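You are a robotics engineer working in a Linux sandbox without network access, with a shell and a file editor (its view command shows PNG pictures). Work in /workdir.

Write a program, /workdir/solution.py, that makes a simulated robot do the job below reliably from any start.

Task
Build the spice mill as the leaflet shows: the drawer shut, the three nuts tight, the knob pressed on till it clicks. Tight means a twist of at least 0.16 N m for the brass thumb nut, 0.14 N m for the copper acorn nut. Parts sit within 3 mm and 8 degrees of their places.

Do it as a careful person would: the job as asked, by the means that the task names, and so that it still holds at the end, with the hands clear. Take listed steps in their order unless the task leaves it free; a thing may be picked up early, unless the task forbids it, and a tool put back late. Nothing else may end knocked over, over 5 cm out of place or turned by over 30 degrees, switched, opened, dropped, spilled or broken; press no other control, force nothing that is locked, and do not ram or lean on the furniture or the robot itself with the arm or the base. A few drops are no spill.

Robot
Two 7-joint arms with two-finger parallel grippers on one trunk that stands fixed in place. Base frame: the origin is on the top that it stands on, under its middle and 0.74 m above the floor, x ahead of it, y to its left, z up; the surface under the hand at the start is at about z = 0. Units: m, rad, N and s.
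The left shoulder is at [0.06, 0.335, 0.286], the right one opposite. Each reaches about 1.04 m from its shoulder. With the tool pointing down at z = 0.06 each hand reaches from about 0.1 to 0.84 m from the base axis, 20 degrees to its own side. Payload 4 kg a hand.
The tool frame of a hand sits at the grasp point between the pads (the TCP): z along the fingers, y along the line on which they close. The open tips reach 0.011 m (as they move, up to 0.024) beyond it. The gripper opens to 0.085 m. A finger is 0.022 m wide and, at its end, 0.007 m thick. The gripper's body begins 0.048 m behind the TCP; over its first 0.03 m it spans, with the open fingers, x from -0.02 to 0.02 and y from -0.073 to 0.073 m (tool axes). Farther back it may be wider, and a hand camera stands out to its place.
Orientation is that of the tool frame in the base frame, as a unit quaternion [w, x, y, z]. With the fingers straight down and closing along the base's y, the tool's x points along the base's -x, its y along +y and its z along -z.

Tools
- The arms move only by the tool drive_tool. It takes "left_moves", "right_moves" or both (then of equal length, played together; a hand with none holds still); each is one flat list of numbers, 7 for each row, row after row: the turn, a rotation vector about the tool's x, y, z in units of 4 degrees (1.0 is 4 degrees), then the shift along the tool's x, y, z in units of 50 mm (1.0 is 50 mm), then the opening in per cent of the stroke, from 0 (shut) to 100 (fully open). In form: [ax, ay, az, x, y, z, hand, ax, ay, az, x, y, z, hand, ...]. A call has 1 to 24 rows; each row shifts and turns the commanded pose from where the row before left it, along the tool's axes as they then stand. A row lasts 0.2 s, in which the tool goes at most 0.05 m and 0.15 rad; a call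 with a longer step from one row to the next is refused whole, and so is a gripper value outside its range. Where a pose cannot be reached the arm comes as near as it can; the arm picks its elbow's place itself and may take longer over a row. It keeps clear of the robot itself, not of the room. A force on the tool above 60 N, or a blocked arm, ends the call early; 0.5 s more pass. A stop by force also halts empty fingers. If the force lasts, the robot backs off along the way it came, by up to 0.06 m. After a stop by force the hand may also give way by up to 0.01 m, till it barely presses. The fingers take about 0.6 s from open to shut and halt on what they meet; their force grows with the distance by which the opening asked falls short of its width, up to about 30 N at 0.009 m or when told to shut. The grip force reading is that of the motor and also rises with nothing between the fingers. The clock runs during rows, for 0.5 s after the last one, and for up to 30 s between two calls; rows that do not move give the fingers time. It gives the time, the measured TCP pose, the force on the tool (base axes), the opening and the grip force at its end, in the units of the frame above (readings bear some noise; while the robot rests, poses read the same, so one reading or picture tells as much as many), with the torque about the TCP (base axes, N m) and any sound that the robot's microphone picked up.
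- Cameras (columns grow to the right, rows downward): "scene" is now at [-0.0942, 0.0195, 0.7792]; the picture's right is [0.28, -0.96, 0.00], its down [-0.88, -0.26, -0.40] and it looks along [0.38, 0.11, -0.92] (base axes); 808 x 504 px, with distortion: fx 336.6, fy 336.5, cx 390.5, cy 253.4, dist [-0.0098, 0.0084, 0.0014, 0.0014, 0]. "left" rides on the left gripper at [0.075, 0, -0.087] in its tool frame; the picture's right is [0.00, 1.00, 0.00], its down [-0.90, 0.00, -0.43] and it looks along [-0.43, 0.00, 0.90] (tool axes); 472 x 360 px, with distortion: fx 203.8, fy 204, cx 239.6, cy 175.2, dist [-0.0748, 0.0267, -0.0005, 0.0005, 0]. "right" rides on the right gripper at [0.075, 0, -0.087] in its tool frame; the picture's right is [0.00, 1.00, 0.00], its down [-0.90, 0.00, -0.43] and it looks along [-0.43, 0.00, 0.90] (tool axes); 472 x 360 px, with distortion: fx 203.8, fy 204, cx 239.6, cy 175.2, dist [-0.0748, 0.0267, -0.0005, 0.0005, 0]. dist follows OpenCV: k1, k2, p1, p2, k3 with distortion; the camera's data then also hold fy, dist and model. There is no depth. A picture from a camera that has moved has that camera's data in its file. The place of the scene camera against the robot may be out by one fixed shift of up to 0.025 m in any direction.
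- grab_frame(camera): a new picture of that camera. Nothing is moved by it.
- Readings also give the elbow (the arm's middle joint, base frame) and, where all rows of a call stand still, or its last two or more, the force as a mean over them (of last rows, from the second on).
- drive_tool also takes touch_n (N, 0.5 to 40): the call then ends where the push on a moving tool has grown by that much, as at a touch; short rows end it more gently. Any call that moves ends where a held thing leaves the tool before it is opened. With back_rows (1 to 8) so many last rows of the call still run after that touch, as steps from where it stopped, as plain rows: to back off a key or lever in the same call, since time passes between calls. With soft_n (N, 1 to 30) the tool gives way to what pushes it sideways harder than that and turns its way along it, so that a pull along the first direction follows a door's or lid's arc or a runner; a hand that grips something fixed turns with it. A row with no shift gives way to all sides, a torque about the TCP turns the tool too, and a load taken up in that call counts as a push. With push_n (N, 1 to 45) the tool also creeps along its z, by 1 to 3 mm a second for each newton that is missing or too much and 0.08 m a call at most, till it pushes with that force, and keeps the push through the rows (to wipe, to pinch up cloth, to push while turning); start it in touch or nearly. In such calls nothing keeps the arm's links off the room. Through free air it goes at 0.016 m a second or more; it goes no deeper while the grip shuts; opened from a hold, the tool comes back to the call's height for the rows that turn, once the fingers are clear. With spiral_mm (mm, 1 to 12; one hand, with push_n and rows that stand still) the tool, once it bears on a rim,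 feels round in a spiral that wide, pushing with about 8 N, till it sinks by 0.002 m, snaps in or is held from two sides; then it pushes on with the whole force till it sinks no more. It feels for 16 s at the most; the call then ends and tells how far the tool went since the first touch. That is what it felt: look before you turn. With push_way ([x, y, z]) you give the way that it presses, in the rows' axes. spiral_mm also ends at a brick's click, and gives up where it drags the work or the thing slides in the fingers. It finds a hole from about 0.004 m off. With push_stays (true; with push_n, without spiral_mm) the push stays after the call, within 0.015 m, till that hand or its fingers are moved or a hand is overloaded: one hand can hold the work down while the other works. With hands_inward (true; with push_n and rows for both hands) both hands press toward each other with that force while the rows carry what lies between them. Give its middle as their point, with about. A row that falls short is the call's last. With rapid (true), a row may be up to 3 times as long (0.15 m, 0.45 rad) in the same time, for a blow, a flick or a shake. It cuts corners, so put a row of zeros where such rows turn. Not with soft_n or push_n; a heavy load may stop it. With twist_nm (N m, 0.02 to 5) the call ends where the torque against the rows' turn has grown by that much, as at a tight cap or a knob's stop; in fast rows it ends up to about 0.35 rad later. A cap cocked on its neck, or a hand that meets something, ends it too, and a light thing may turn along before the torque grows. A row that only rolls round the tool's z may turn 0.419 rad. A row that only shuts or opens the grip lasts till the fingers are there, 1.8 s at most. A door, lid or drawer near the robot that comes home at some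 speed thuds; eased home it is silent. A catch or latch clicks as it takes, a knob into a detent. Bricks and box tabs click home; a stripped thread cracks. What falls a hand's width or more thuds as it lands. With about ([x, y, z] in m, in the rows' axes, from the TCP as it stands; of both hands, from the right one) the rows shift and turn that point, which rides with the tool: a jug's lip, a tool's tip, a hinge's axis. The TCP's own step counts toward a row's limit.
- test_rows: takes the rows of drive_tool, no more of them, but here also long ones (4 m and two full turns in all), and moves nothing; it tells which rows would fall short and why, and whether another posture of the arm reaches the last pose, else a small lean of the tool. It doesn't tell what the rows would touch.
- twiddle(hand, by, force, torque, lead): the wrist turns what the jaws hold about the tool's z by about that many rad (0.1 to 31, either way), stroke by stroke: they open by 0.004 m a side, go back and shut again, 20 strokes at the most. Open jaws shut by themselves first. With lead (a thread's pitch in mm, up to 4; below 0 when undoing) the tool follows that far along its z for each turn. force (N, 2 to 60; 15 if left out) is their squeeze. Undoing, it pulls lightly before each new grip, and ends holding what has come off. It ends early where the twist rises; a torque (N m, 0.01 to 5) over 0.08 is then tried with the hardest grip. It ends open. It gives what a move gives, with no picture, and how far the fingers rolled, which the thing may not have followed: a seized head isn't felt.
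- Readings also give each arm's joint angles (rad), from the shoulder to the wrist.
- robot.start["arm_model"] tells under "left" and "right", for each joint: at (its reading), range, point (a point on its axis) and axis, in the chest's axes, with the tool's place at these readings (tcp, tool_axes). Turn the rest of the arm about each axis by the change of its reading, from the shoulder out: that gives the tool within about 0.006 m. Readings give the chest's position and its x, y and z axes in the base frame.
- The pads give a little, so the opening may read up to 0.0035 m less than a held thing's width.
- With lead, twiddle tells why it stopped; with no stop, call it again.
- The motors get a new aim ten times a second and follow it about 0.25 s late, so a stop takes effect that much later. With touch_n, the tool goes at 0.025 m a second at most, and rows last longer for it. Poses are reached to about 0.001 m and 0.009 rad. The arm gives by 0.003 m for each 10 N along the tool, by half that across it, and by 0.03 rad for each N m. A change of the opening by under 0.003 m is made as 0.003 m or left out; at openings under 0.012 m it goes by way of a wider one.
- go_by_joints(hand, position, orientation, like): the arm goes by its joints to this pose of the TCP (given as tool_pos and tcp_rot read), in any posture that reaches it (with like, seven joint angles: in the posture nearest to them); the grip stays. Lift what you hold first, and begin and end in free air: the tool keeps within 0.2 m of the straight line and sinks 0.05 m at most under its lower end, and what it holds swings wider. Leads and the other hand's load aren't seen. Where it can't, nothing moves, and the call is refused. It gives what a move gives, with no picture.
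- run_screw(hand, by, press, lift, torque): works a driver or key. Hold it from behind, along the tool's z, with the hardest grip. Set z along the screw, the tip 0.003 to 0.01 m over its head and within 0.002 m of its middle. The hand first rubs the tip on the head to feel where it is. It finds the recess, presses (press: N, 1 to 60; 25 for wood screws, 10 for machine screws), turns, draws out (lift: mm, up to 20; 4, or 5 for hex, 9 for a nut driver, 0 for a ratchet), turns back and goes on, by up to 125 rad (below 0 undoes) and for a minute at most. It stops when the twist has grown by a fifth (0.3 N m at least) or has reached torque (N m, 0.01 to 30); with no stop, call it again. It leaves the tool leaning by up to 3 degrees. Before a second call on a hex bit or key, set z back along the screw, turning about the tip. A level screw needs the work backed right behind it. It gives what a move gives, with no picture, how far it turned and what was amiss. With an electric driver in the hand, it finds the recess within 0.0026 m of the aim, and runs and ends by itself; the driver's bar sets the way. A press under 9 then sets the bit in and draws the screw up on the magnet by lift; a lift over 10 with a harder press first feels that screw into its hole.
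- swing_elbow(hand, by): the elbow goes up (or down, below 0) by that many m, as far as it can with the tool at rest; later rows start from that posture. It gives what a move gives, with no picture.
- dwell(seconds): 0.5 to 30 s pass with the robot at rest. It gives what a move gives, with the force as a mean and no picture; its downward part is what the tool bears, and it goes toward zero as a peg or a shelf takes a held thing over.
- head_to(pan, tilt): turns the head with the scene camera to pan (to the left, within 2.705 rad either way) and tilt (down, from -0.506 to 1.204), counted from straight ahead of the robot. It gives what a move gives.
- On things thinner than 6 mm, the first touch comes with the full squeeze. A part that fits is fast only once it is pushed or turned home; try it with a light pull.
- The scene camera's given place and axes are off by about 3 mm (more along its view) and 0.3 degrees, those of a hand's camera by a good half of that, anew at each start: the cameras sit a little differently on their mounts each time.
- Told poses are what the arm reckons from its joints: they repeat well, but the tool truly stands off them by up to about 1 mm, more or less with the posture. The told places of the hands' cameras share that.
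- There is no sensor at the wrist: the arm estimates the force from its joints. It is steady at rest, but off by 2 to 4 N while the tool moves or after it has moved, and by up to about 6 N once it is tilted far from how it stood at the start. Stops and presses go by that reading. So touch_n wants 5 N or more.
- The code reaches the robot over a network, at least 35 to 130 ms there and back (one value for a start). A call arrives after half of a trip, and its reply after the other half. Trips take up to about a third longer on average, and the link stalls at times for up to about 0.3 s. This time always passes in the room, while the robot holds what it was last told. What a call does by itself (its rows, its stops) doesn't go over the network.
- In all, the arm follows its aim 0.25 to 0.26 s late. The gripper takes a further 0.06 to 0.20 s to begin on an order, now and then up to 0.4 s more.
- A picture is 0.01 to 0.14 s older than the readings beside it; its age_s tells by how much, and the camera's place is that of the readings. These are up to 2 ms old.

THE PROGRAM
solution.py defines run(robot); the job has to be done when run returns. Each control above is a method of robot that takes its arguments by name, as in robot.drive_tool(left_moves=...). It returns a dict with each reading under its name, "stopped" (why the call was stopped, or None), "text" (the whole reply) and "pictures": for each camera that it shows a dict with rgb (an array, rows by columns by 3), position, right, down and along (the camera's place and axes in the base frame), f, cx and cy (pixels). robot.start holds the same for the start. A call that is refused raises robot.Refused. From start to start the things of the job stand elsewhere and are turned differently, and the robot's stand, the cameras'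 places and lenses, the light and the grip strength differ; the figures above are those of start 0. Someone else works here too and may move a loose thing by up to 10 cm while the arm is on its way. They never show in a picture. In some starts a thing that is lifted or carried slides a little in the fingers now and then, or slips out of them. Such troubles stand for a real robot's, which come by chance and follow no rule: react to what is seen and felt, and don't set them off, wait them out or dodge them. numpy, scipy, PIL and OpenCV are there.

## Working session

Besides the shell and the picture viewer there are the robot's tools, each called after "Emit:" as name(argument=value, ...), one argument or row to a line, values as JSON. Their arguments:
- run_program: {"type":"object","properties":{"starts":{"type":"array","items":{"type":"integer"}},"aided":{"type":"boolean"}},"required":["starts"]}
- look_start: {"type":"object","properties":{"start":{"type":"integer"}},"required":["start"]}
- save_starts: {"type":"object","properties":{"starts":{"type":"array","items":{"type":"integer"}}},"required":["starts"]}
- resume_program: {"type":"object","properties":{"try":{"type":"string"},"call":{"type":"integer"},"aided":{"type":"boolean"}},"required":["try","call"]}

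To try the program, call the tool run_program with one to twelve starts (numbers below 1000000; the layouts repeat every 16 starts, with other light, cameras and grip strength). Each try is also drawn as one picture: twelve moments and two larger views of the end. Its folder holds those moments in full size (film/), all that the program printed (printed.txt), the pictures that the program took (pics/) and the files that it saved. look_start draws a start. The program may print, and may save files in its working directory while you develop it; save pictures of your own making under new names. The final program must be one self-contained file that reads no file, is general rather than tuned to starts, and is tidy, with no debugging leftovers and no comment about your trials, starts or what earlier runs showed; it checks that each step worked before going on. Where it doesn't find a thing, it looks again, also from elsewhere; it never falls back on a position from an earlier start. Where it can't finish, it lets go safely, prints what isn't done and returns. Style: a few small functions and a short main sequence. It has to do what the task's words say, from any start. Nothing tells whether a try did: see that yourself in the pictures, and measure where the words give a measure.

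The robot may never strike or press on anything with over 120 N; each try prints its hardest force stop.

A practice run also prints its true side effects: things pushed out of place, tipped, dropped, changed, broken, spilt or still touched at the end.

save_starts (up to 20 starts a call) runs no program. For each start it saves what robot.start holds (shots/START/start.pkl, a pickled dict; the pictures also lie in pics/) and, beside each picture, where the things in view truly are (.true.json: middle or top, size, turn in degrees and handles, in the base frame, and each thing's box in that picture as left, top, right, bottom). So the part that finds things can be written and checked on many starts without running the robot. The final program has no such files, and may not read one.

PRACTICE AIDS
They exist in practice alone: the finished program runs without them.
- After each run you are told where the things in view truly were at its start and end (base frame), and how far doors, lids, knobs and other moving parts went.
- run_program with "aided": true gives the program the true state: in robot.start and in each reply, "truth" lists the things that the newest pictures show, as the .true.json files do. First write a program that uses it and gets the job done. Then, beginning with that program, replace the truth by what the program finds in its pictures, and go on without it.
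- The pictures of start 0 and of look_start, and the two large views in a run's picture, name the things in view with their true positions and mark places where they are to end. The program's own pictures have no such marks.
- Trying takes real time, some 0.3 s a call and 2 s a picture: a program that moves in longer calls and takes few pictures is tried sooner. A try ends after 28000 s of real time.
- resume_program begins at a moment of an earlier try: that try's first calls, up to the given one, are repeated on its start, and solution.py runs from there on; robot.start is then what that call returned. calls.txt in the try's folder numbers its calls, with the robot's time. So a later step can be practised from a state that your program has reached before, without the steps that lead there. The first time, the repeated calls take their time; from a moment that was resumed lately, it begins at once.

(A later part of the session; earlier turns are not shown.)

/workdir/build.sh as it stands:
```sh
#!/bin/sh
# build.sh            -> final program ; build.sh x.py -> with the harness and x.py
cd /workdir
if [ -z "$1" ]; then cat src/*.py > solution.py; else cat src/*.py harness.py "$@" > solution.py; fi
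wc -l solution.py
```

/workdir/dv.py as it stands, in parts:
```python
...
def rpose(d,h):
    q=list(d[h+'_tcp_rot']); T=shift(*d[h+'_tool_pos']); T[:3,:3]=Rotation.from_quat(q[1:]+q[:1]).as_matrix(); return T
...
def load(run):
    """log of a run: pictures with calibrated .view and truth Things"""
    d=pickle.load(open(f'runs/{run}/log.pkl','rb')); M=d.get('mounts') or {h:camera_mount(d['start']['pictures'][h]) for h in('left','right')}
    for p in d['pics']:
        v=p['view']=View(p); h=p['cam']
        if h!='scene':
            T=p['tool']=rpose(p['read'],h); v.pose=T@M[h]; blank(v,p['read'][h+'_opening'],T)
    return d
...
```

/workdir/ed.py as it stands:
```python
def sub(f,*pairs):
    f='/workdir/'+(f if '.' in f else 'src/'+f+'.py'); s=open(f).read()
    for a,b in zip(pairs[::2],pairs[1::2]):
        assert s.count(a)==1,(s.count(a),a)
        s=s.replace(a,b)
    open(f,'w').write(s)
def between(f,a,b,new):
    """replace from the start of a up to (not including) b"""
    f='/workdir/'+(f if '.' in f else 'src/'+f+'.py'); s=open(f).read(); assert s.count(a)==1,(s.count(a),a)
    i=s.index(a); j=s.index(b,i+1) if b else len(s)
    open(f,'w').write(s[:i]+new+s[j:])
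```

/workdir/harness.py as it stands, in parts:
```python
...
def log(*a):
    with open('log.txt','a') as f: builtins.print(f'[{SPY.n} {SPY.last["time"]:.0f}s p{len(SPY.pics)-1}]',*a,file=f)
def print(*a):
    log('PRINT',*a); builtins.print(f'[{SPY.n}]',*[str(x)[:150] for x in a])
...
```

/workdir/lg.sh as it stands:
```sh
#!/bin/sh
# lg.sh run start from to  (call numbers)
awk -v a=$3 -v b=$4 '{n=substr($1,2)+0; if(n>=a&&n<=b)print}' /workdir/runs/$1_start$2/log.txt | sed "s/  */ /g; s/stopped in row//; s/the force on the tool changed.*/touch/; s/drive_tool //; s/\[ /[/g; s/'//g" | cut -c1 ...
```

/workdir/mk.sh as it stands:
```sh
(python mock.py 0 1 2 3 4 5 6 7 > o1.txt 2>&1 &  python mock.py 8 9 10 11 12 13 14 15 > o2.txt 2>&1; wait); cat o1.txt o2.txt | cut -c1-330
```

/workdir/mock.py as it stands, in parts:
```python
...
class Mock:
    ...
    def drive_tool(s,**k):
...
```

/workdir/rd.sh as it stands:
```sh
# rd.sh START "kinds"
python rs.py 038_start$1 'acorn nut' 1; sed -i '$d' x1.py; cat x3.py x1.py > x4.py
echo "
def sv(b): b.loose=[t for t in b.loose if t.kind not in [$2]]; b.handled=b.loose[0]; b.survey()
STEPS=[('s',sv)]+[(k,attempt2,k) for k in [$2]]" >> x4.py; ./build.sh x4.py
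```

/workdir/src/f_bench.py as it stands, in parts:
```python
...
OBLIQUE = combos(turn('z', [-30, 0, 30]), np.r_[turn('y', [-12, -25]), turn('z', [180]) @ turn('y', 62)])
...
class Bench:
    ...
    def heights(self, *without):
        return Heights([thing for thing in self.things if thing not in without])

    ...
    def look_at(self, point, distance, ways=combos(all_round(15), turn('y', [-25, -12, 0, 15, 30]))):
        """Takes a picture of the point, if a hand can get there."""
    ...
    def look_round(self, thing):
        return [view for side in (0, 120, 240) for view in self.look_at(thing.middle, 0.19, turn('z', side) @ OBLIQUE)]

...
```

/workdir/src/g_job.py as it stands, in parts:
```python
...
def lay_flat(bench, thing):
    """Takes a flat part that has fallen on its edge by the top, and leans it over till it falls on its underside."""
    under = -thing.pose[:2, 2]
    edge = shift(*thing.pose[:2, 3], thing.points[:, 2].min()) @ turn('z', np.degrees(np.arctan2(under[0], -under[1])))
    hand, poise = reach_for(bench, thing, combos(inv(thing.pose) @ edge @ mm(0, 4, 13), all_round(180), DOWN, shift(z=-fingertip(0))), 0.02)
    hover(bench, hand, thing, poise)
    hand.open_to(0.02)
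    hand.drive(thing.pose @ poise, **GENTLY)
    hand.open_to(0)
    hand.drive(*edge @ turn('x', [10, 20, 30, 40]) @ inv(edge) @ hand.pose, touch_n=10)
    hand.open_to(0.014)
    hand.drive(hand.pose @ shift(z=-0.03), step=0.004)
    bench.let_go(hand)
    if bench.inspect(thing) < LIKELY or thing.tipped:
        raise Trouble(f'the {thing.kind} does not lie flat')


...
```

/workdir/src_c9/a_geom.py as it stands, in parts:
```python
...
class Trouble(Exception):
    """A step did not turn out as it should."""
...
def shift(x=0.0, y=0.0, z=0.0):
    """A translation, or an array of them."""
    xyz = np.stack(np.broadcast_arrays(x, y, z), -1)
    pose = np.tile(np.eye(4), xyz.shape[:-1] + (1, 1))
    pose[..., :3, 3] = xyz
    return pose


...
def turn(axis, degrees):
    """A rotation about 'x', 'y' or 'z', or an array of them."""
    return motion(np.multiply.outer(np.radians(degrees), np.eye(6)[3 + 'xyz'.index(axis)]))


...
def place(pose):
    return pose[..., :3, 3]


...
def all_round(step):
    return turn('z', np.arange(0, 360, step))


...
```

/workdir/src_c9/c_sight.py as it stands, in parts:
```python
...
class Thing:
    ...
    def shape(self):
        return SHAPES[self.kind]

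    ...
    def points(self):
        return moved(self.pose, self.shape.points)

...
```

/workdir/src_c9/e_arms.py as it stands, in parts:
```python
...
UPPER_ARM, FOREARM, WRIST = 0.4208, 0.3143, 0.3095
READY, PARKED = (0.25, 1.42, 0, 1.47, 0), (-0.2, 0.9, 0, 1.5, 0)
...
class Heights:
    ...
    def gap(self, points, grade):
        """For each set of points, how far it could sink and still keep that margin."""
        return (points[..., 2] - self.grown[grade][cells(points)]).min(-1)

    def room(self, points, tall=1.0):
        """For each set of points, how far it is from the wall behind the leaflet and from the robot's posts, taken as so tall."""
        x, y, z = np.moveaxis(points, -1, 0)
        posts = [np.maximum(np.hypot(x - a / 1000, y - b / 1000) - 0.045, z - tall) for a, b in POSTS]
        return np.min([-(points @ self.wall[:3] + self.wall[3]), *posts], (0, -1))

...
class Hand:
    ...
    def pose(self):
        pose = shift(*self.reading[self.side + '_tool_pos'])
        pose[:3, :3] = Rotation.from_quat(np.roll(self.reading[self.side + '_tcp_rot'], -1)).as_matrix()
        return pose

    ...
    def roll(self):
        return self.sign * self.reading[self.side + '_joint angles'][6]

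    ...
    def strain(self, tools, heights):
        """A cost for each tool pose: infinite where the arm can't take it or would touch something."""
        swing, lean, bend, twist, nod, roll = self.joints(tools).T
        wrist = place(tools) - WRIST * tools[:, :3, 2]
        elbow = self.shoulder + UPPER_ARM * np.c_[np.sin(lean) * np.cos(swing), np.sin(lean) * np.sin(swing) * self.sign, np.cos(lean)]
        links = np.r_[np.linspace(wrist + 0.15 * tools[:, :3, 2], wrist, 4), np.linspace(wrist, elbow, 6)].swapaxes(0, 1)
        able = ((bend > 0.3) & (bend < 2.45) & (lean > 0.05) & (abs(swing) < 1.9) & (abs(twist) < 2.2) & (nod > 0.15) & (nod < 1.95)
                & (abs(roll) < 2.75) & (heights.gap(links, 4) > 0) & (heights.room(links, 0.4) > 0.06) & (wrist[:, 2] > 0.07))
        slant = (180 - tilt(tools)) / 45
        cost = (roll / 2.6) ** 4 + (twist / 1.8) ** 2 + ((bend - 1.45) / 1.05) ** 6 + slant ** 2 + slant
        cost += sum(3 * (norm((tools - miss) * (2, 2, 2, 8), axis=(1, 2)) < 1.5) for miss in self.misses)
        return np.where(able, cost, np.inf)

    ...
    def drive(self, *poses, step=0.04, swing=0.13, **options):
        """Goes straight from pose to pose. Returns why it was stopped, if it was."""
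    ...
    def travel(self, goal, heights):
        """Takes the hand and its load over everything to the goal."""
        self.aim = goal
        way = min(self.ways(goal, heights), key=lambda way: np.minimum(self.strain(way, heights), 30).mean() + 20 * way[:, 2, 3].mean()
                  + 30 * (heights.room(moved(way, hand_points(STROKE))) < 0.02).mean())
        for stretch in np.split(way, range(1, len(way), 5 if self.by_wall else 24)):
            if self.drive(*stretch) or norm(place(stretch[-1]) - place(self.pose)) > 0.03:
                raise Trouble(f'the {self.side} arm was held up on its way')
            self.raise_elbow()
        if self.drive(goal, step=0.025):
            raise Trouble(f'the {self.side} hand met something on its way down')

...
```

```bash
cd /workdir && ./lg.sh 043 69 620 9999 130 | grep -v "moved\|see_load\|see_mill\|joints\|drift"
```

```text
[630 1150s p38] inspect thumb nut tilt 0 r 0.53 err [-1.3 -0.4 -0.7]
[665 1237s p45] inspect bridge tilt 85 r 0.29 err [0.1 1. 2.3] yaw -0.2 tilt 85.0/84
[669 1244s p46] inspect bridge tilt 89 r 0.39 err [101.7 188.4 107.1] yaw 136.0 tilt 89.5/84
[669 1244s p46] hunt bridge [err [101.7 188.4 107.1] yaw 136.0 tilt 89.5/84]
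[669 1244s p46] survey 14
[669 1244s p46] STEP bridge
[669 1244s p46] RIGHT bridge [0.4767 0.1424 0.1281] 89
[697 1294s p50] inspect bridge tilt 91 r 0.17 err [97.5 180.6 -18. ] yaw 192.4 tilt 91.1/84
[697 1294s p50] PRINT bridge the bridge does not lie flat
[826 1562s p76] inspect spindle tilt 96 r 0.33 err [1.1 1.4 0.5] tilt 96.3/97
[839 1583s p79] inspect crank tilt 6 r 0.28 err [-1. -0.5 -0. ] yaw 0.1 tilt 6.2/6
[843 1591s p80] inspect knob tilt 58 r 0.39 err [-1.8 1.5 -4.9] tilt 58.0/73
[858 1623s p83] inspect pillar tilt 90 r 0.34 err [-1.5 -0.7 -0.6] tilt 89.7/90
[863 1631s p84] inspect pillar tilt 90 r 0.29 err [-2.9 -2.1 1.6] tilt 89.9/90
[902 1728s p91] inspect bridge tilt 85 r 0.35 err [0. 0.9 2.1] yaw 179.9 tilt 85.0/84
[902 1728s p91] hunt bridge [err [0. 0.9 2.1] yaw 179.9 tilt 85.0/84]
[902 1728s p91] survey 14
[902 1728s p91] RIGHT bridge [0.375 -0.0451 0.0231] 85
[902 1728s p91] PRINT bridge no hand can get at the bridge
[1028 1990s p117] inspect spindle tilt 97 r 0.33 err [1.2 1.3 0. ] tilt 96.8/97
[1041 2012s p120] inspect crank tilt 6 r 0.28 err [-1. -0.5 0.1] yaw 0.2 tilt 6.4/6
[1045 2020s p121] inspect knob tilt 73 r 0.34 err [-0.7 0.7 -1. ] tilt 73.1/73
[1060 2051s p124] inspect pillar tilt 91 r 0.35 err [-1.4 -0.8 -0.7] tilt 90.7/90
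[1066 2062s p125] inspect pillar tilt 90 r 0.29 err [-2.7 -2.2 1.6] tilt 89.5/90
[1111 2175s p132] inspect bridge tilt 96 r 0.30 err [0.2 1.1 2.6] yaw 180.2 tilt 95.5/84
[1111 2175s p132] hunt bridge [err [0.2 1.1 2.6] yaw 180.2 tilt 95.5/84]
[1111 2175s p132] survey 14
[1111 2175s p132] RIGHT bridge [0.3752 -0.0449 0.0236] 96
[1111 2175s p132] PRINT bridge no hand can get at the bridge
[1111 2175s p132] PRINT FAILED bridge
[1119 2192s p132] END cpu 400.16790709
```

```bash
cd /workdir && python - <<'EOF'
from ed import *
sub('f_bench',"        return [view for side in (0, 120, 240) for view in self.look_at(thing.middle, 0.19, turn('z', side) @ OBLIQUE)]",
"        sides = all_round(120)[:, None] @ OBLIQUE\n        return [view for ways in sides for view in self.look_at(thing.middle, 0.19, ways) or self.look_at(thing.middle, 0.27, ways)]")
sub('g_job',"shift(*thing.pose[:2, 3], thing.points[:, 2].min()) @","shift(*place(thing.pose)) @ shift(z=thing.shape.ends[0, 1]) @")
EOF
sh rd.sh 69 "'bridge'"
```

```text
1763 solution.py
call 461
1805 solution.py
```

Emit:
resume_program(
  try="038_start69",
  call=461,
  aided=true,
)

```text
start 69: the program ran to its end; ended at 1981 s after 575 calls; force stops 0; side effects: none; picture: runs/044_start69/film.png
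truly, at the start (base frame, m): wooden mill box middle [0.413, 0.093, 0.064], turned -151.0 degrees; small wooden drawer middle [0.454, 0.39, 0.02], turned -103.0 degrees; steel burr spindle middle [0.459, -0.185, 0.01], turned -94.0 degrees; iron burr ring middle [0.524, 0.296, 0.011], turned 171.0 degrees; brass hopper middle [0.304, 0.268, 0.019], turned 123.0 degrees; brass bridge bar middle [0.35, -0.093, 0.022], turned -100.0 degrees; copper pillar middle [0.303, 0.153, 0.02], turned -127.0 degrees; copper pillar middle [0.202, 0.162, 0.02], turned -102.0 degrees; steel crank middle [0.264, -0.113, 0.012], turned 13.0 degrees; brass thumb nut middle [0.288, 0.083, 0.008], turned -122.0 degrees; brass thumb nut middle [0.17, 0.104, 0.008], turned -87.0 degrees; copper acorn nut middle [0.248, -0.267, 0.012], turned 148.0 degrees; black crank knob middle [0.573, -0.171, 0.016], turned -55.0 degrees; wooden parts board middle [0.395, -0.114, 0.011], turned -100.0 degrees; leaflet middle [0.654, 0.139, 0.133], turned -100.0 degrees
truly, at the end (base frame, m): wooden mill box middle [0.413, 0.093, 0.064], turned -151.0 degrees; small wooden drawer middle [0.454, 0.39, 0.02], turned -103.0 degrees; steel burr spindle middle [0.459, -0.185, 0.01], turned -87.0 degrees; iron burr ring middle [0.512, 0.257, 0.011], turned 172.0 degrees; brass hopper middle [0.304, 0.268, 0.019], turned 123.0 degrees; brass bridge bar middle [0.387, -0.041, 0.017], turned -67.0 degrees; copper pillar middle [0.344, 0.059, 0.008], turned -153.0 degrees; copper pillar middle [0.331, 0.162, 0.008], turned -71.0 degrees; steel crank middle [0.304, -0.077, 0.017], turned 1.0 degrees; brass thumb nut middle [0.307, 0.067, 0.008], turned -110.0 degrees; brass thumb nut middle [0.19, 0.098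, 0.008], turned -94.0 degrees; copper acorn nut middle [0.236, -0.324, 0.012], turned 158.0 degrees; black crank knob middle [0.429, 0.019, 0.013], turned 87.0 degrees
[559] s: it found no way there; nothing moved
[565] s: it found no way there; nothing moved
```

```bash
cd /workdir && ./lg.sh 044 69 560 9999 130 | grep -v "moved\|see_load\|see_mill\|joints\|drift"; ./build.sh /dev/null
```

```text
[691 1282s p49] inspect spindle tilt 98 r 0.33 err [-0.8 1.1 -1.8] tilt 98.0/97
[704 1304s p52] inspect crank tilt 6 r 0.26 err [-0.7 -0.3 0.3] yaw 0.2 tilt 6.4/6
[718 1331s p55] inspect knob tilt 74 r 0.30 err [-1.1 0.2 -1. ] tilt 74.4/73
[732 1357s p58] inspect pillar tilt 89 r 0.35 err [-1.5 -0.5 -0.7] tilt 89.4/90
[747 1384s p61] inspect pillar tilt 91 r 0.23 err [-1.4 -1.4 0. ] tilt 91.2/90
[757 1400s p63] inspect acorn nut tilt 0 r 0.44 err [-0.3 0.3 0.3]
[792 1487s p70] inspect bridge tilt 85 r 0.31 err [-0.1 1.2 2. ] yaw 179.7 tilt 85.0/84
[792 1487s p70] hunt bridge [err [-0.1 1.2 2. ] yaw 179.7 tilt 85.0/84]
[792 1487s p70] survey 14
[908 1726s p96] inspect spindle tilt 96 r 0.33 err [1.2 1.6 0.3] tilt 96.4/97
[921 1747s p99] inspect crank tilt 6 r 0.28 err [-0.7 -0.6 -0.1] yaw 0.3 tilt 6.3/6
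[935 1774s p102] inspect knob tilt 72 r 0.28 err [-1.1 0.2 -1.3] tilt 72.4/73
[949 1800s p105] inspect pillar tilt 89 r 0.35 err [-1.6 -0.9 -0.6] tilt 88.8/90
[964 1827s p108] inspect pillar tilt 89 r 0.23 err [-1.9 -2.1 2.1] tilt 89.2/90
[1001 1919s p115] inspect bridge tilt 83 r 0.35 err [0.1 1.2 2.5] yaw -0.4 tilt 83.4/84
[1001 1919s p115] hunt bridge [err [0.1 1.2 2.5] yaw -0.4 tilt 83.4/84]
[1001 1919s p115] survey 14
[1001 1919s p115] STEP bridge
[1001 1919s p115] RIGHT bridge [0.3751 -0.0448 0.0235] 83
[1028 1966s p119] inspect bridge tilt 12 r 0.32 err [-0.1 0.6 1.6] yaw 0.1 tilt 11.9/14
[1028 1966s p119] RIGHTED bridge err [-0.1 0.6 1.6] yaw 0.1 tilt 11.9/14
[1036 1981s p119] END cpu 351.959099576
1752 solution.py
```

```bash
cd /workdir && ./lg.sh 044 69 540 570 200; sed -n '552,572p' runs/044_start69/calls.txt | cut -c1-220; python - <<'EOF'
from dv import *
d=pickle.load(open('runs/044_start69/log.pkl','rb'))
for p in d['pics'][20:26]: print(p['n'],p['cam'],p['why'][-2:],*[p['read'][h+k] for h in('left','right') for k in('_tool_pos','_joint angles')])
EOF
```

```text
[553 980s p22] survey leaflet 0.46 moved [0. 0. 0.] 0.0 
[559 1014s p23] PRINT s: it found no way there; nothing moved
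[565 1018s p23] PRINT s: it found no way there; nothing moved
552 980.4 s drive_tool
553 980.5 s grab_frame
554 1011.2 s drive_tool
555 1012.0 s drive_tool
556 1012.0 s grab_frame
557 1012.9 s drive_tool
558 1013.7 s drive_tool
559 1014.5 s drive_tool
560 1015.3 s drive_tool
561 1016.1 s drive_tool
562 1016.9 s drive_tool
563 1017.7 s drive_tool
564 1018.5 s drive_tool
565 1019.3 s drive_tool
566 1020.0 s drive_tool
567 1020.8 s drive_tool
568 1021.6 s drive_tool
569 1029.0 s go_by_joints
570 1031.1 s go_by_joints
571 1031.9 s drive_tool
572 1037.2 s drive_tool
547 left ['survey', 'look_at'] [-0.0035, -0.2254, 0.2128] [1.468, 0.705, -0.419, 1.201, 0.278, 1.29, 1.21] [0.4271, -0.3668, 0.7563] [-0.084, -0.201, 0.014, 0.899, 0.002, 1.503, 0.0]
550 left ['survey', 'look_at'] [-0.0035, -0.2254, 0.2128] [1.468, 0.705, -0.419, 1.201, 0.278, 1.29, 1.21] [0.4271, -0.3668, 0.7563] [-0.084, -0.201, 0.014, 0.899, 0.002, 1.503, 0.0]
553 left ['survey', 'look_at'] [-0.0035, -0.2254, 0.2128] [1.468, 0.705, -0.419, 1.201, 0.278, 1.29, 1.21] [0.4271, -0.3668, 0.7563] [-0.084, -0.201, 0.014, 0.899, 0.002, 1.503, 0.0]
556 left ['look_round', 'look_at'] [-0.0035, -0.2254, 0.2128] [1.468, 0.705, -0.419, 1.201, 0.278, 1.29, 1.21] [0.4271, -0.3668, 0.7563] [-0.084, -0.201, 0.014, 0.899, 0.002, 1.503, 0.0]
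577 left ['survey', 'look_at'] [0.1603, -0.2051, 0.2131] [1.124, 0.675, -0.487, 1.276, 0.316, 1.255, -0.298] [0.427, -0.3668, 0.7563] [-0.084, -0.201, 0.014, 0.899, 0.002, 1.503, 0.0]
581 left ['survey', 'look_at'] [0.3505, -0.2308, 0.2128] [0.864, 0.948, -0.691, 0.806, 0.543, 1.524, 1.009] [0.4271, -0.3668, 0.7563] [-0.084, -0.201, 0.014, 0.899, 0.002, 1.503, 0.0]
```

```bash
cd /workdir && cat > t52.py <<'EOF'
from dv import *
out=[]
for r in sorted(glob.glob('runs/03[348]*/log.pkl')+glob.glob('runs/04*/log.pkl')):
    P=pickle.load(open(r,'rb'))['pics']
    for i,p in enumerate(P[:-1]):
        h=p['cam']
        if h=='scene': continue
        T=rpose(p['read'],h); w=place(T)-WRIST*T[:3,2]; o=np.array([.04,-.33 if h=='left' else .33]); L=np.r_[np.linspace(w+.15*T[:3,2],w,4),np.linspace(w,p['read'][h+'_elbow'],6)]
        stuck=P[i+1]['cam']==h and norm(place(T)-P[i+1]['read'][h+'_tool_pos'])<.002 and 'look_at' in p['why']
        out.append((norm(L[:,:2]-o,axis=1).min().round(3),norm(L[:,:2]-(-.01,0),axis=1).min().round(3),r[5:-8],i,p['why'][-2],'STUCK'*int(stuck)))
for k in(0,1): print(*[' '.join(map(str,o)) for o in sorted(out,key=lambda o:o[k])[:26]],sep=' | '); print()
print(*[' '.join(map(str,o)) for o in out if o[-1] and '63' not in o[2]],sep=' | ')
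EOF
python t52.py
```

```text
0.104 0.139 033_start56 56 look_round STUCK | 0.107 0.139 033_start56 57 look_round  | 0.113 0.084 042_start69 9 survey STUCK | 0.113 0.084 042_start69 10 survey STUCK | 0.113 0.084 042_start69 11 survey STUCK | 0.113 0.084 042_start69 12 survey STUCK | 0.113 0.084 042_start69 13 survey STUCK | 0.113 0.084 042_start69 14 survey STUCK | 0.113 0.084 042_start69 15 survey STUCK | 0.113 0.084 042_start69 16 survey STUCK | 0.113 0.084 042_start69 17 survey STUCK | 0.113 0.084 042_start69 18 survey STUCK | 0.113 0.084 042_start69 19 survey STUCK | 0.113 0.084 042_start69 20 survey STUCK | 0.113 0.084 042_start69 21 survey STUCK | 0.113 0.084 042_start69 22 survey STUCK | 0.113 0.084 042_start69 23 look_round  | 0.113 0.082 043_start69 9 survey STUCK | 0.113 0.082 043_start69 10 survey STUCK | 0.113 0.082 043_start69 11 survey STUCK | 0.113 0.082 043_start69 12 survey STUCK | 0.113 0.082 043_start69 13 survey STUCK | 0.113 0.082 043_start69 14 survey STUCK | 0.113 0.082 043_start69 15 survey STUCK | 0.113 0.082 043_start69 16 survey STUCK | 0.113 0.082 043_start69 17 survey STUCK

0.165 0.027 040_start64 23 look_round  | 0.118 0.032 033_start36 34 attempt  | 0.147 0.034 038_start64 23 g  | 0.166 0.036 038_start64 9 look_round  | 0.16 0.038 038_start73 69 look_round  | 0.119 0.043 033_start36 33 carry  | 0.147 0.044 038_start64 22 g  | 0.29 0.048 038_start73 74 look_round  | 0.167 0.052 038_start64 135 look_round  | 0.145 0.055 034_start48 68 g  | 0.261 0.061 034_start48 22 g  | 0.196 0.061 038_start73 70 look_round  | 0.131 0.062 038_start69 155 survey  | 0.281 0.063 040_start64 50 g  | 0.146 0.065 034_start48 67 g  | 0.139 0.068 033_start46 0 survey STUCK | 0.14 0.068 033_start46 1 survey  | 0.114 0.071 038_start69 156 survey STUCK | 0.114 0.071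 038_start69 157 survey STUCK | 0.114 0.071 038_start69 158 survey STUCK | 0.114 0.071 038_start69 159 survey STUCK | 0.114 0.071 038_start69 160 survey STUCK | 0.114 0.071 038_start69 161 survey STUCK | 0.114 0.071 038_start69 162 survey STUCK | 0.114 0.071 038_start69 163 survey STUCK | 0.114 0.071 038_start69 164 survey STUCK

0.139 0.068 033_start46 0 survey STUCK | 0.143 0.092 033_start46 2 survey STUCK | 0.143 0.092 033_start46 3 survey STUCK | 0.104 0.139 033_start56 56 look_round STUCK | 0.137 0.107 038_start69 38 survey STUCK | 0.137 0.107 038_start69 39 survey STUCK | 0.137 0.107 038_start69 40 survey STUCK | 0.137 0.107 038_start69 41 survey STUCK | 0.137 0.107 038_start69 42 survey STUCK | 0.136 0.094 038_start69 116 survey STUCK | 0.136 0.095 038_start69 117 survey STUCK | 0.136 0.094 038_start69 118 survey STUCK | 0.136 0.094 038_start69 119 survey STUCK | 0.136 0.094 038_start69 120 survey STUCK | 0.114 0.071 038_start69 156 survey STUCK | 0.114 0.071 038_start69 157 survey STUCK | 0.114 0.071 038_start69 158 survey STUCK | 0.114 0.071 038_start69 159 survey STUCK | 0.114 0.071 038_start69 160 survey STUCK | 0.114 0.071 038_start69 161 survey STUCK | 0.114 0.071 038_start69 162 survey STUCK | 0.114 0.071 038_start69 163 survey STUCK | 0.114 0.071 038_start69 164 survey STUCK | 0.114 0.071 038_start69 165 survey STUCK | 0.114 0.071 038_start69 166 survey STUCK | 0.114 0.071 038_start69 167 survey STUCK | 0.114 0.071 038_start69 168 survey STUCK | 0.114 0.071 038_start69 169 survey STUCK | 0.114 0.071 038_start69 170 look_round STUCK | 0.114 0.071 038_start69 171 look_round STUCK | 0.113 0.084 042_start69 9 survey STUCK | 0.113 0.084 042_start69 10 survey STUCK | 0.113 0.084 042_start69 11 survey STUCK | 0.113 0.084 042_start69 12 survey STUCK | 0.113 0.084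 042_start69 13 survey STUCK | 0.113 0.084 042_start69 14 survey STUCK | 0.113 0.084 042_start69 15 survey STUCK | 0.113 0.084 042_start69 16 survey STUCK | 0.113 0.084 042_start69 17 survey STUCK | 0.113 0.084 042_start69 18 survey STUCK | 0.113 0.084 042_start69 19 survey STUCK | 0.113 0.084 042_start69 20 survey STUCK | 0.113 0.084 042_start69 21 survey STUCK | 0.113 0.084 042_start69 22 survey STUCK | 0.113 0.082 043_start69 9 survey STUCK | 0.113 0.082 043_start69 10 survey STUCK | 0.113 0.082 043_start69 11 survey STUCK | 0.113 0.082 043_start69 12 survey STUCK | 0.113 0.082 043_start69 13 survey STUCK | 0.113 0.082 043_start69 14 survey STUCK | 0.113 0.082 043_start69 15 survey STUCK | 0.113 0.082 043_start69 16 survey STUCK | 0.113 0.082 043_start69 17 survey STUCK | 0.113 0.082 043_start69 18 survey STUCK | 0.113 0.082 043_start69 19 survey STUCK | 0.113 0.082 043_start69 20 survey STUCK | 0.113 0.082 043_start69 21 survey STUCK | 0.113 0.082 043_start69 22 survey STUCK | 0.137 0.106 043_start69 60 survey STUCK | 0.137 0.106 043_start69 61 survey STUCK | 0.137 0.106 043_start69 62 survey STUCK | 0.136 0.094 043_start69 101 survey STUCK | 0.136 0.094 043_start69 102 survey STUCK | 0.136 0.094 043_start69 103 survey STUCK | 0.136 0.094 043_start69 104 survey STUCK | 0.136 0.094 043_start69 105 survey STUCK | 0.113 0.084 044_start69 9 survey STUCK | 0.113 0.084 044_start69 10 survey STUCK | 0.113 0.084 044_start69 11 survey STUCK | 0.113 0.084 044_start69 12 survey STUCK | 0.113 0.084 044_start69 13 survey STUCK | 0.113 0.084 044_start69 14 survey STUCK | 0.113 0.084 044_start69 15 survey STUCK | 0.113 0.084 044_start69 16 survey STUCK | 0.113 0.084 044_start69 17 survey STUCK | 0.113 0.084 044_start69 18 survey STUCK | 0.113 0.084 044_start69 19 survey STUCK | 0.113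 0.084 044_start69 20 survey STUCK | 0.113 0.084 044_start69 21 survey STUCK | 0.113 0.084 044_start69 22 survey STUCK | 0.137 0.13 044_start69 33 survey STUCK | 0.137 0.13 044_start69 34 survey STUCK | 0.137 0.13 044_start69 35 survey STUCK | 0.137 0.148 044_start69 80 survey STUCK | 0.137 0.148 044_start69 81 survey STUCK | 0.137 0.148 044_start69 82 survey STUCK | 0.14 0.148 044_start69 84 survey STUCK | 0.14 0.148 044_start69 85 survey STUCK
```

```bash
cd /workdir && cat > t52.py <<'EOF'
from dv import *
out={}
for r in sorted(glob.glob('runs/03[2348]*/log.pkl')+glob.glob('runs/04*/log.pkl')):
    P=pickle.load(open(r,'rb'))['pics']
    for i,p in enumerate(P[:-1]):
        h=p['cam']
        if h=='scene' or 'start63' in r: continue
        g='right' if h=='left' else 'left'
        T=rpose(p['read'],h); w=place(T)-WRIST*T[:3,2]; o=np.linspace([.06,-.33 if h=='left' else .33,.286],p['read'][g+'_elbow'],6); L=np.r_[np.linspace(w+.15*T[:3,2],w,4),np.linspace(w,p['read'][h+'_elbow'],6)]
        stuck=P[i+1]['cam']==h and norm(place(T)-P[i+1]['read'][h+'_tool_pos'])<.002 and 'look_at' in p['why']
        k=(norm(L[:,None]-o,axis=2).min().round(3),r[5:-8].replace('start','')); out[k]=max(out.get(k,''),p['why'][-2]+'*'*int(stuck))
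print(*[f'{k[0]} {k[1]} {v}' for k,v in sorted(out.items())[:40]],sep=' | '); print([k for k,v in out.items() if '*' in v and k[0]>.15])
EOF
python t52.py
```

```text
0.104 033_56 look_round* | 0.104 043_69 survey* | 0.105 042_69 survey* | 0.105 044_69 survey* | 0.106 038_69 survey* | 0.108 033_56 look_round | 0.112 033_36 attempt | 0.113 033_31 carry | 0.114 043_69 survey | 0.114 044_69 survey | 0.115 032_44 g | 0.116 038_64 g | 0.116 042_69 survey | 0.117 032_44 g | 0.117 038_69 survey | 0.118 032_46 g | 0.118 034_48 g | 0.119 032_56 g | 0.119 038_65 g | 0.119 038_73 g | 0.12 033_56 g | 0.12 034_48 g | 0.121 038_65 g | 0.122 033_36 carry | 0.123 033_31 attempt | 0.123 033_56 g | 0.125 032_56 g | 0.125 033_40 look_round | 0.126 032_40 g | 0.127 032_44 offer | 0.128 038_64 g | 0.129 033_40 g | 0.13 034_53 g | 0.13 038_73 g | 0.131 032_37 g | 0.132 032_46 survey* | 0.133 032_46 g | 0.133 032_51 survey | 0.133 034_57 attempt | 0.134 032_40 g
[(np.float64(0.152), '033_46')]
```

```bash
cd /workdir && python - <<'EOF'
from ed import *
sub('e_arms',"""        able = ((bend > 0.3) & (bend < 2.45) & (lean > 0.05) & (abs(swing) < 1.9) & (abs(twist) < 2.2) & (nod > 0.15) & (nod < 1.95)
                & (abs(roll) < 2.75) & (heights.gap(links, 4) > 0) & (heights.room(links, 0.4) > 0.06) & (wrist[:, 2] > 0.07))
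""","""        other_arm = self.shoulder * (1, -1, 1) + place(turn('y', np.degrees(PARKED[0])) @ shift(z=np.linspace(0, UPPER_ARM, 6)))
        apart = norm(links[:, :, None] - other_arm, axis=-1).min((1, 2))
        able = ((bend > 0.3) & (bend < 2.45) & (lean > 0.05) & (abs(swing) < 1.9) & (abs(twist) < 2.2) & (nod > 0.15) & (nod < 1.95)
                & (abs(roll) < 2.75) & (heights.gap(links, 4) > 0) & (heights.room(links, 0.4) > 0.06) & (wrist[:, 2] > 0.07) & (apart > 0.118))
""","        cost += sum(3 * (norm((tools - miss)","        cost += np.interp(apart, [0.118, 0.15], [3, 0]) + sum(3 * (norm((tools - miss)")
EOF
cat > solution.py <<'EOF'
import numpy as np
from scipy.spatial.transform import Rotation
def run(robot):
    r=robot.start; R=Rotation.from_quat(np.roll(r['left_tcp_rot'],-1)).as_matrix(); print(r['left_tool_pos'])
    for w in ([0,0,0],[0,0,.01],[.01,0,0],[0,.01,0],[0,.02,0]):
        r=robot.drive_tool(left_moves=[0,0,0,*(np.array(w)@R/.05),100]*3); print(w,r['left_tool_pos'],r['time'],r['stopped'],[l[:150] for l in r['text'].split('\n') if 'short' in l or 'itself' in l])
EOF
```

```text
(no output)
```

Emit:
resume_program(
  try="044_start69",
  call=556,
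)

```text
start 69: the program ran to its end; ended at 1017 s after 5 calls; force stops 0; side effects: none; picture: runs/045_start69/film.png
truly, at the start (base frame, m): wooden mill box middle [0.413, 0.093, 0.064], turned -151.0 degrees; small wooden drawer middle [0.454, 0.39, 0.02], turned -103.0 degrees; steel burr spindle middle [0.459, -0.185, 0.01], turned -94.0 degrees; iron burr ring middle [0.524, 0.296, 0.011], turned 171.0 degrees; brass hopper middle [0.304, 0.268, 0.019], turned 123.0 degrees; brass bridge bar middle [0.35, -0.093, 0.022], turned -100.0 degrees; copper pillar middle [0.303, 0.153, 0.02], turned -127.0 degrees; copper pillar middle [0.202, 0.162, 0.02], turned -102.0 degrees; steel crank middle [0.264, -0.113, 0.012], turned 13.0 degrees; brass thumb nut middle [0.288, 0.083, 0.008], turned -122.0 degrees; brass thumb nut middle [0.17, 0.104, 0.008], turned -87.0 degrees; copper acorn nut middle [0.248, -0.267, 0.012], turned 148.0 degrees; black crank knob middle [0.573, -0.171, 0.016], turned -55.0 degrees; wooden parts board middle [0.395, -0.114, 0.011], turned -100.0 degrees; leaflet middle [0.654, 0.139, 0.133], turned -100.0 degrees
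truly, at the end (base frame, m): wooden mill box middle [0.413, 0.093, 0.064], turned -151.0 degrees; small wooden drawer middle [0.454, 0.39, 0.02], turned -103.0 degrees; steel burr spindle middle [0.459, -0.185, 0.01], turned -88.0 degrees; iron burr ring middle [0.512, 0.257, 0.011], turned 172.0 degrees; brass hopper middle [0.304, 0.268, 0.019], turned 123.0 degrees; brass bridge bar middle [0.375, -0.046, 0.021], turned -74.0 degrees; steel crank middle [0.304, -0.077, 0.017], turned 1.0 degrees; brass thumb nut middle [0.19, 0.098, 0.008], turned -94.0 degrees; copper acorn nut middle [0.236, -0.324, 0.012], turned 158.0 degrees; black crank knob middle [0.429, 0.019, 0.013], turned 87.0 degrees
[-0.0038, -0.2254, 0.2128]
[0, 0, 0] [-0.0038, -0.2254, 0.2128] 1013.2 None []
[0, 0, 0.01] [-0.0034, -0.2251, 0.2226] 1014.2 None ['left hand out of reach, approached as far as the arm can: row 2 (row 2: the arm would meet the other arm; short by 0.01 m and 0.0 rad)']
[0.01, 0, 0] [-0.0034, -0.2251, 0.2225] 1014.9 None ['left hand out of reach, approached as far as the arm can: row 1 (row 1: the arm would meet the other arm; short by 0.01 m and 0.0 rad)']
[0, 0.01, 0] [-0.0032, -0.1951, 0.2233] 1016.1 None []
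[0, 0.02, 0] [-0.0032, -0.1347, 0.223] 1017.2 None []
```

```bash
cd /workdir && python - <<'EOF'
from ed import *
sub('e_arms',"""                raise Trouble(f'the {self.side} arm was held up on its way')""","""                if 'meet the other arm' in self.reading['text']:
                    self.drive(shift(y=0.04 * self.sign) @ self.pose)
                raise Trouble(f'the {self.side} arm was held up on its way')""")
EOF
sh mk.sh | awk '{print $1,NF,$(NF-2),$NF, ($0~/!!/)?$0:""}' | tr '\n' ';'; ./build.sh /dev/null
```

```text
0 22 1513 41 ;1 22 1438 39 ;2 20 1422 38 ;3 23 1505 41 ;4 21 1514 39 ;5 21 1423 41 ;6 21 1482 35 ;7 22 1425 41 ;8 20 1486 37 ;9 21 1335 38 ;10 20 1425 36 ;11 20 1407 38 ;12 22 1489 40 ;13 21 1494 35 ;14 22 1496 45 ;15 21 1518 36 ;1756 solution.py
```

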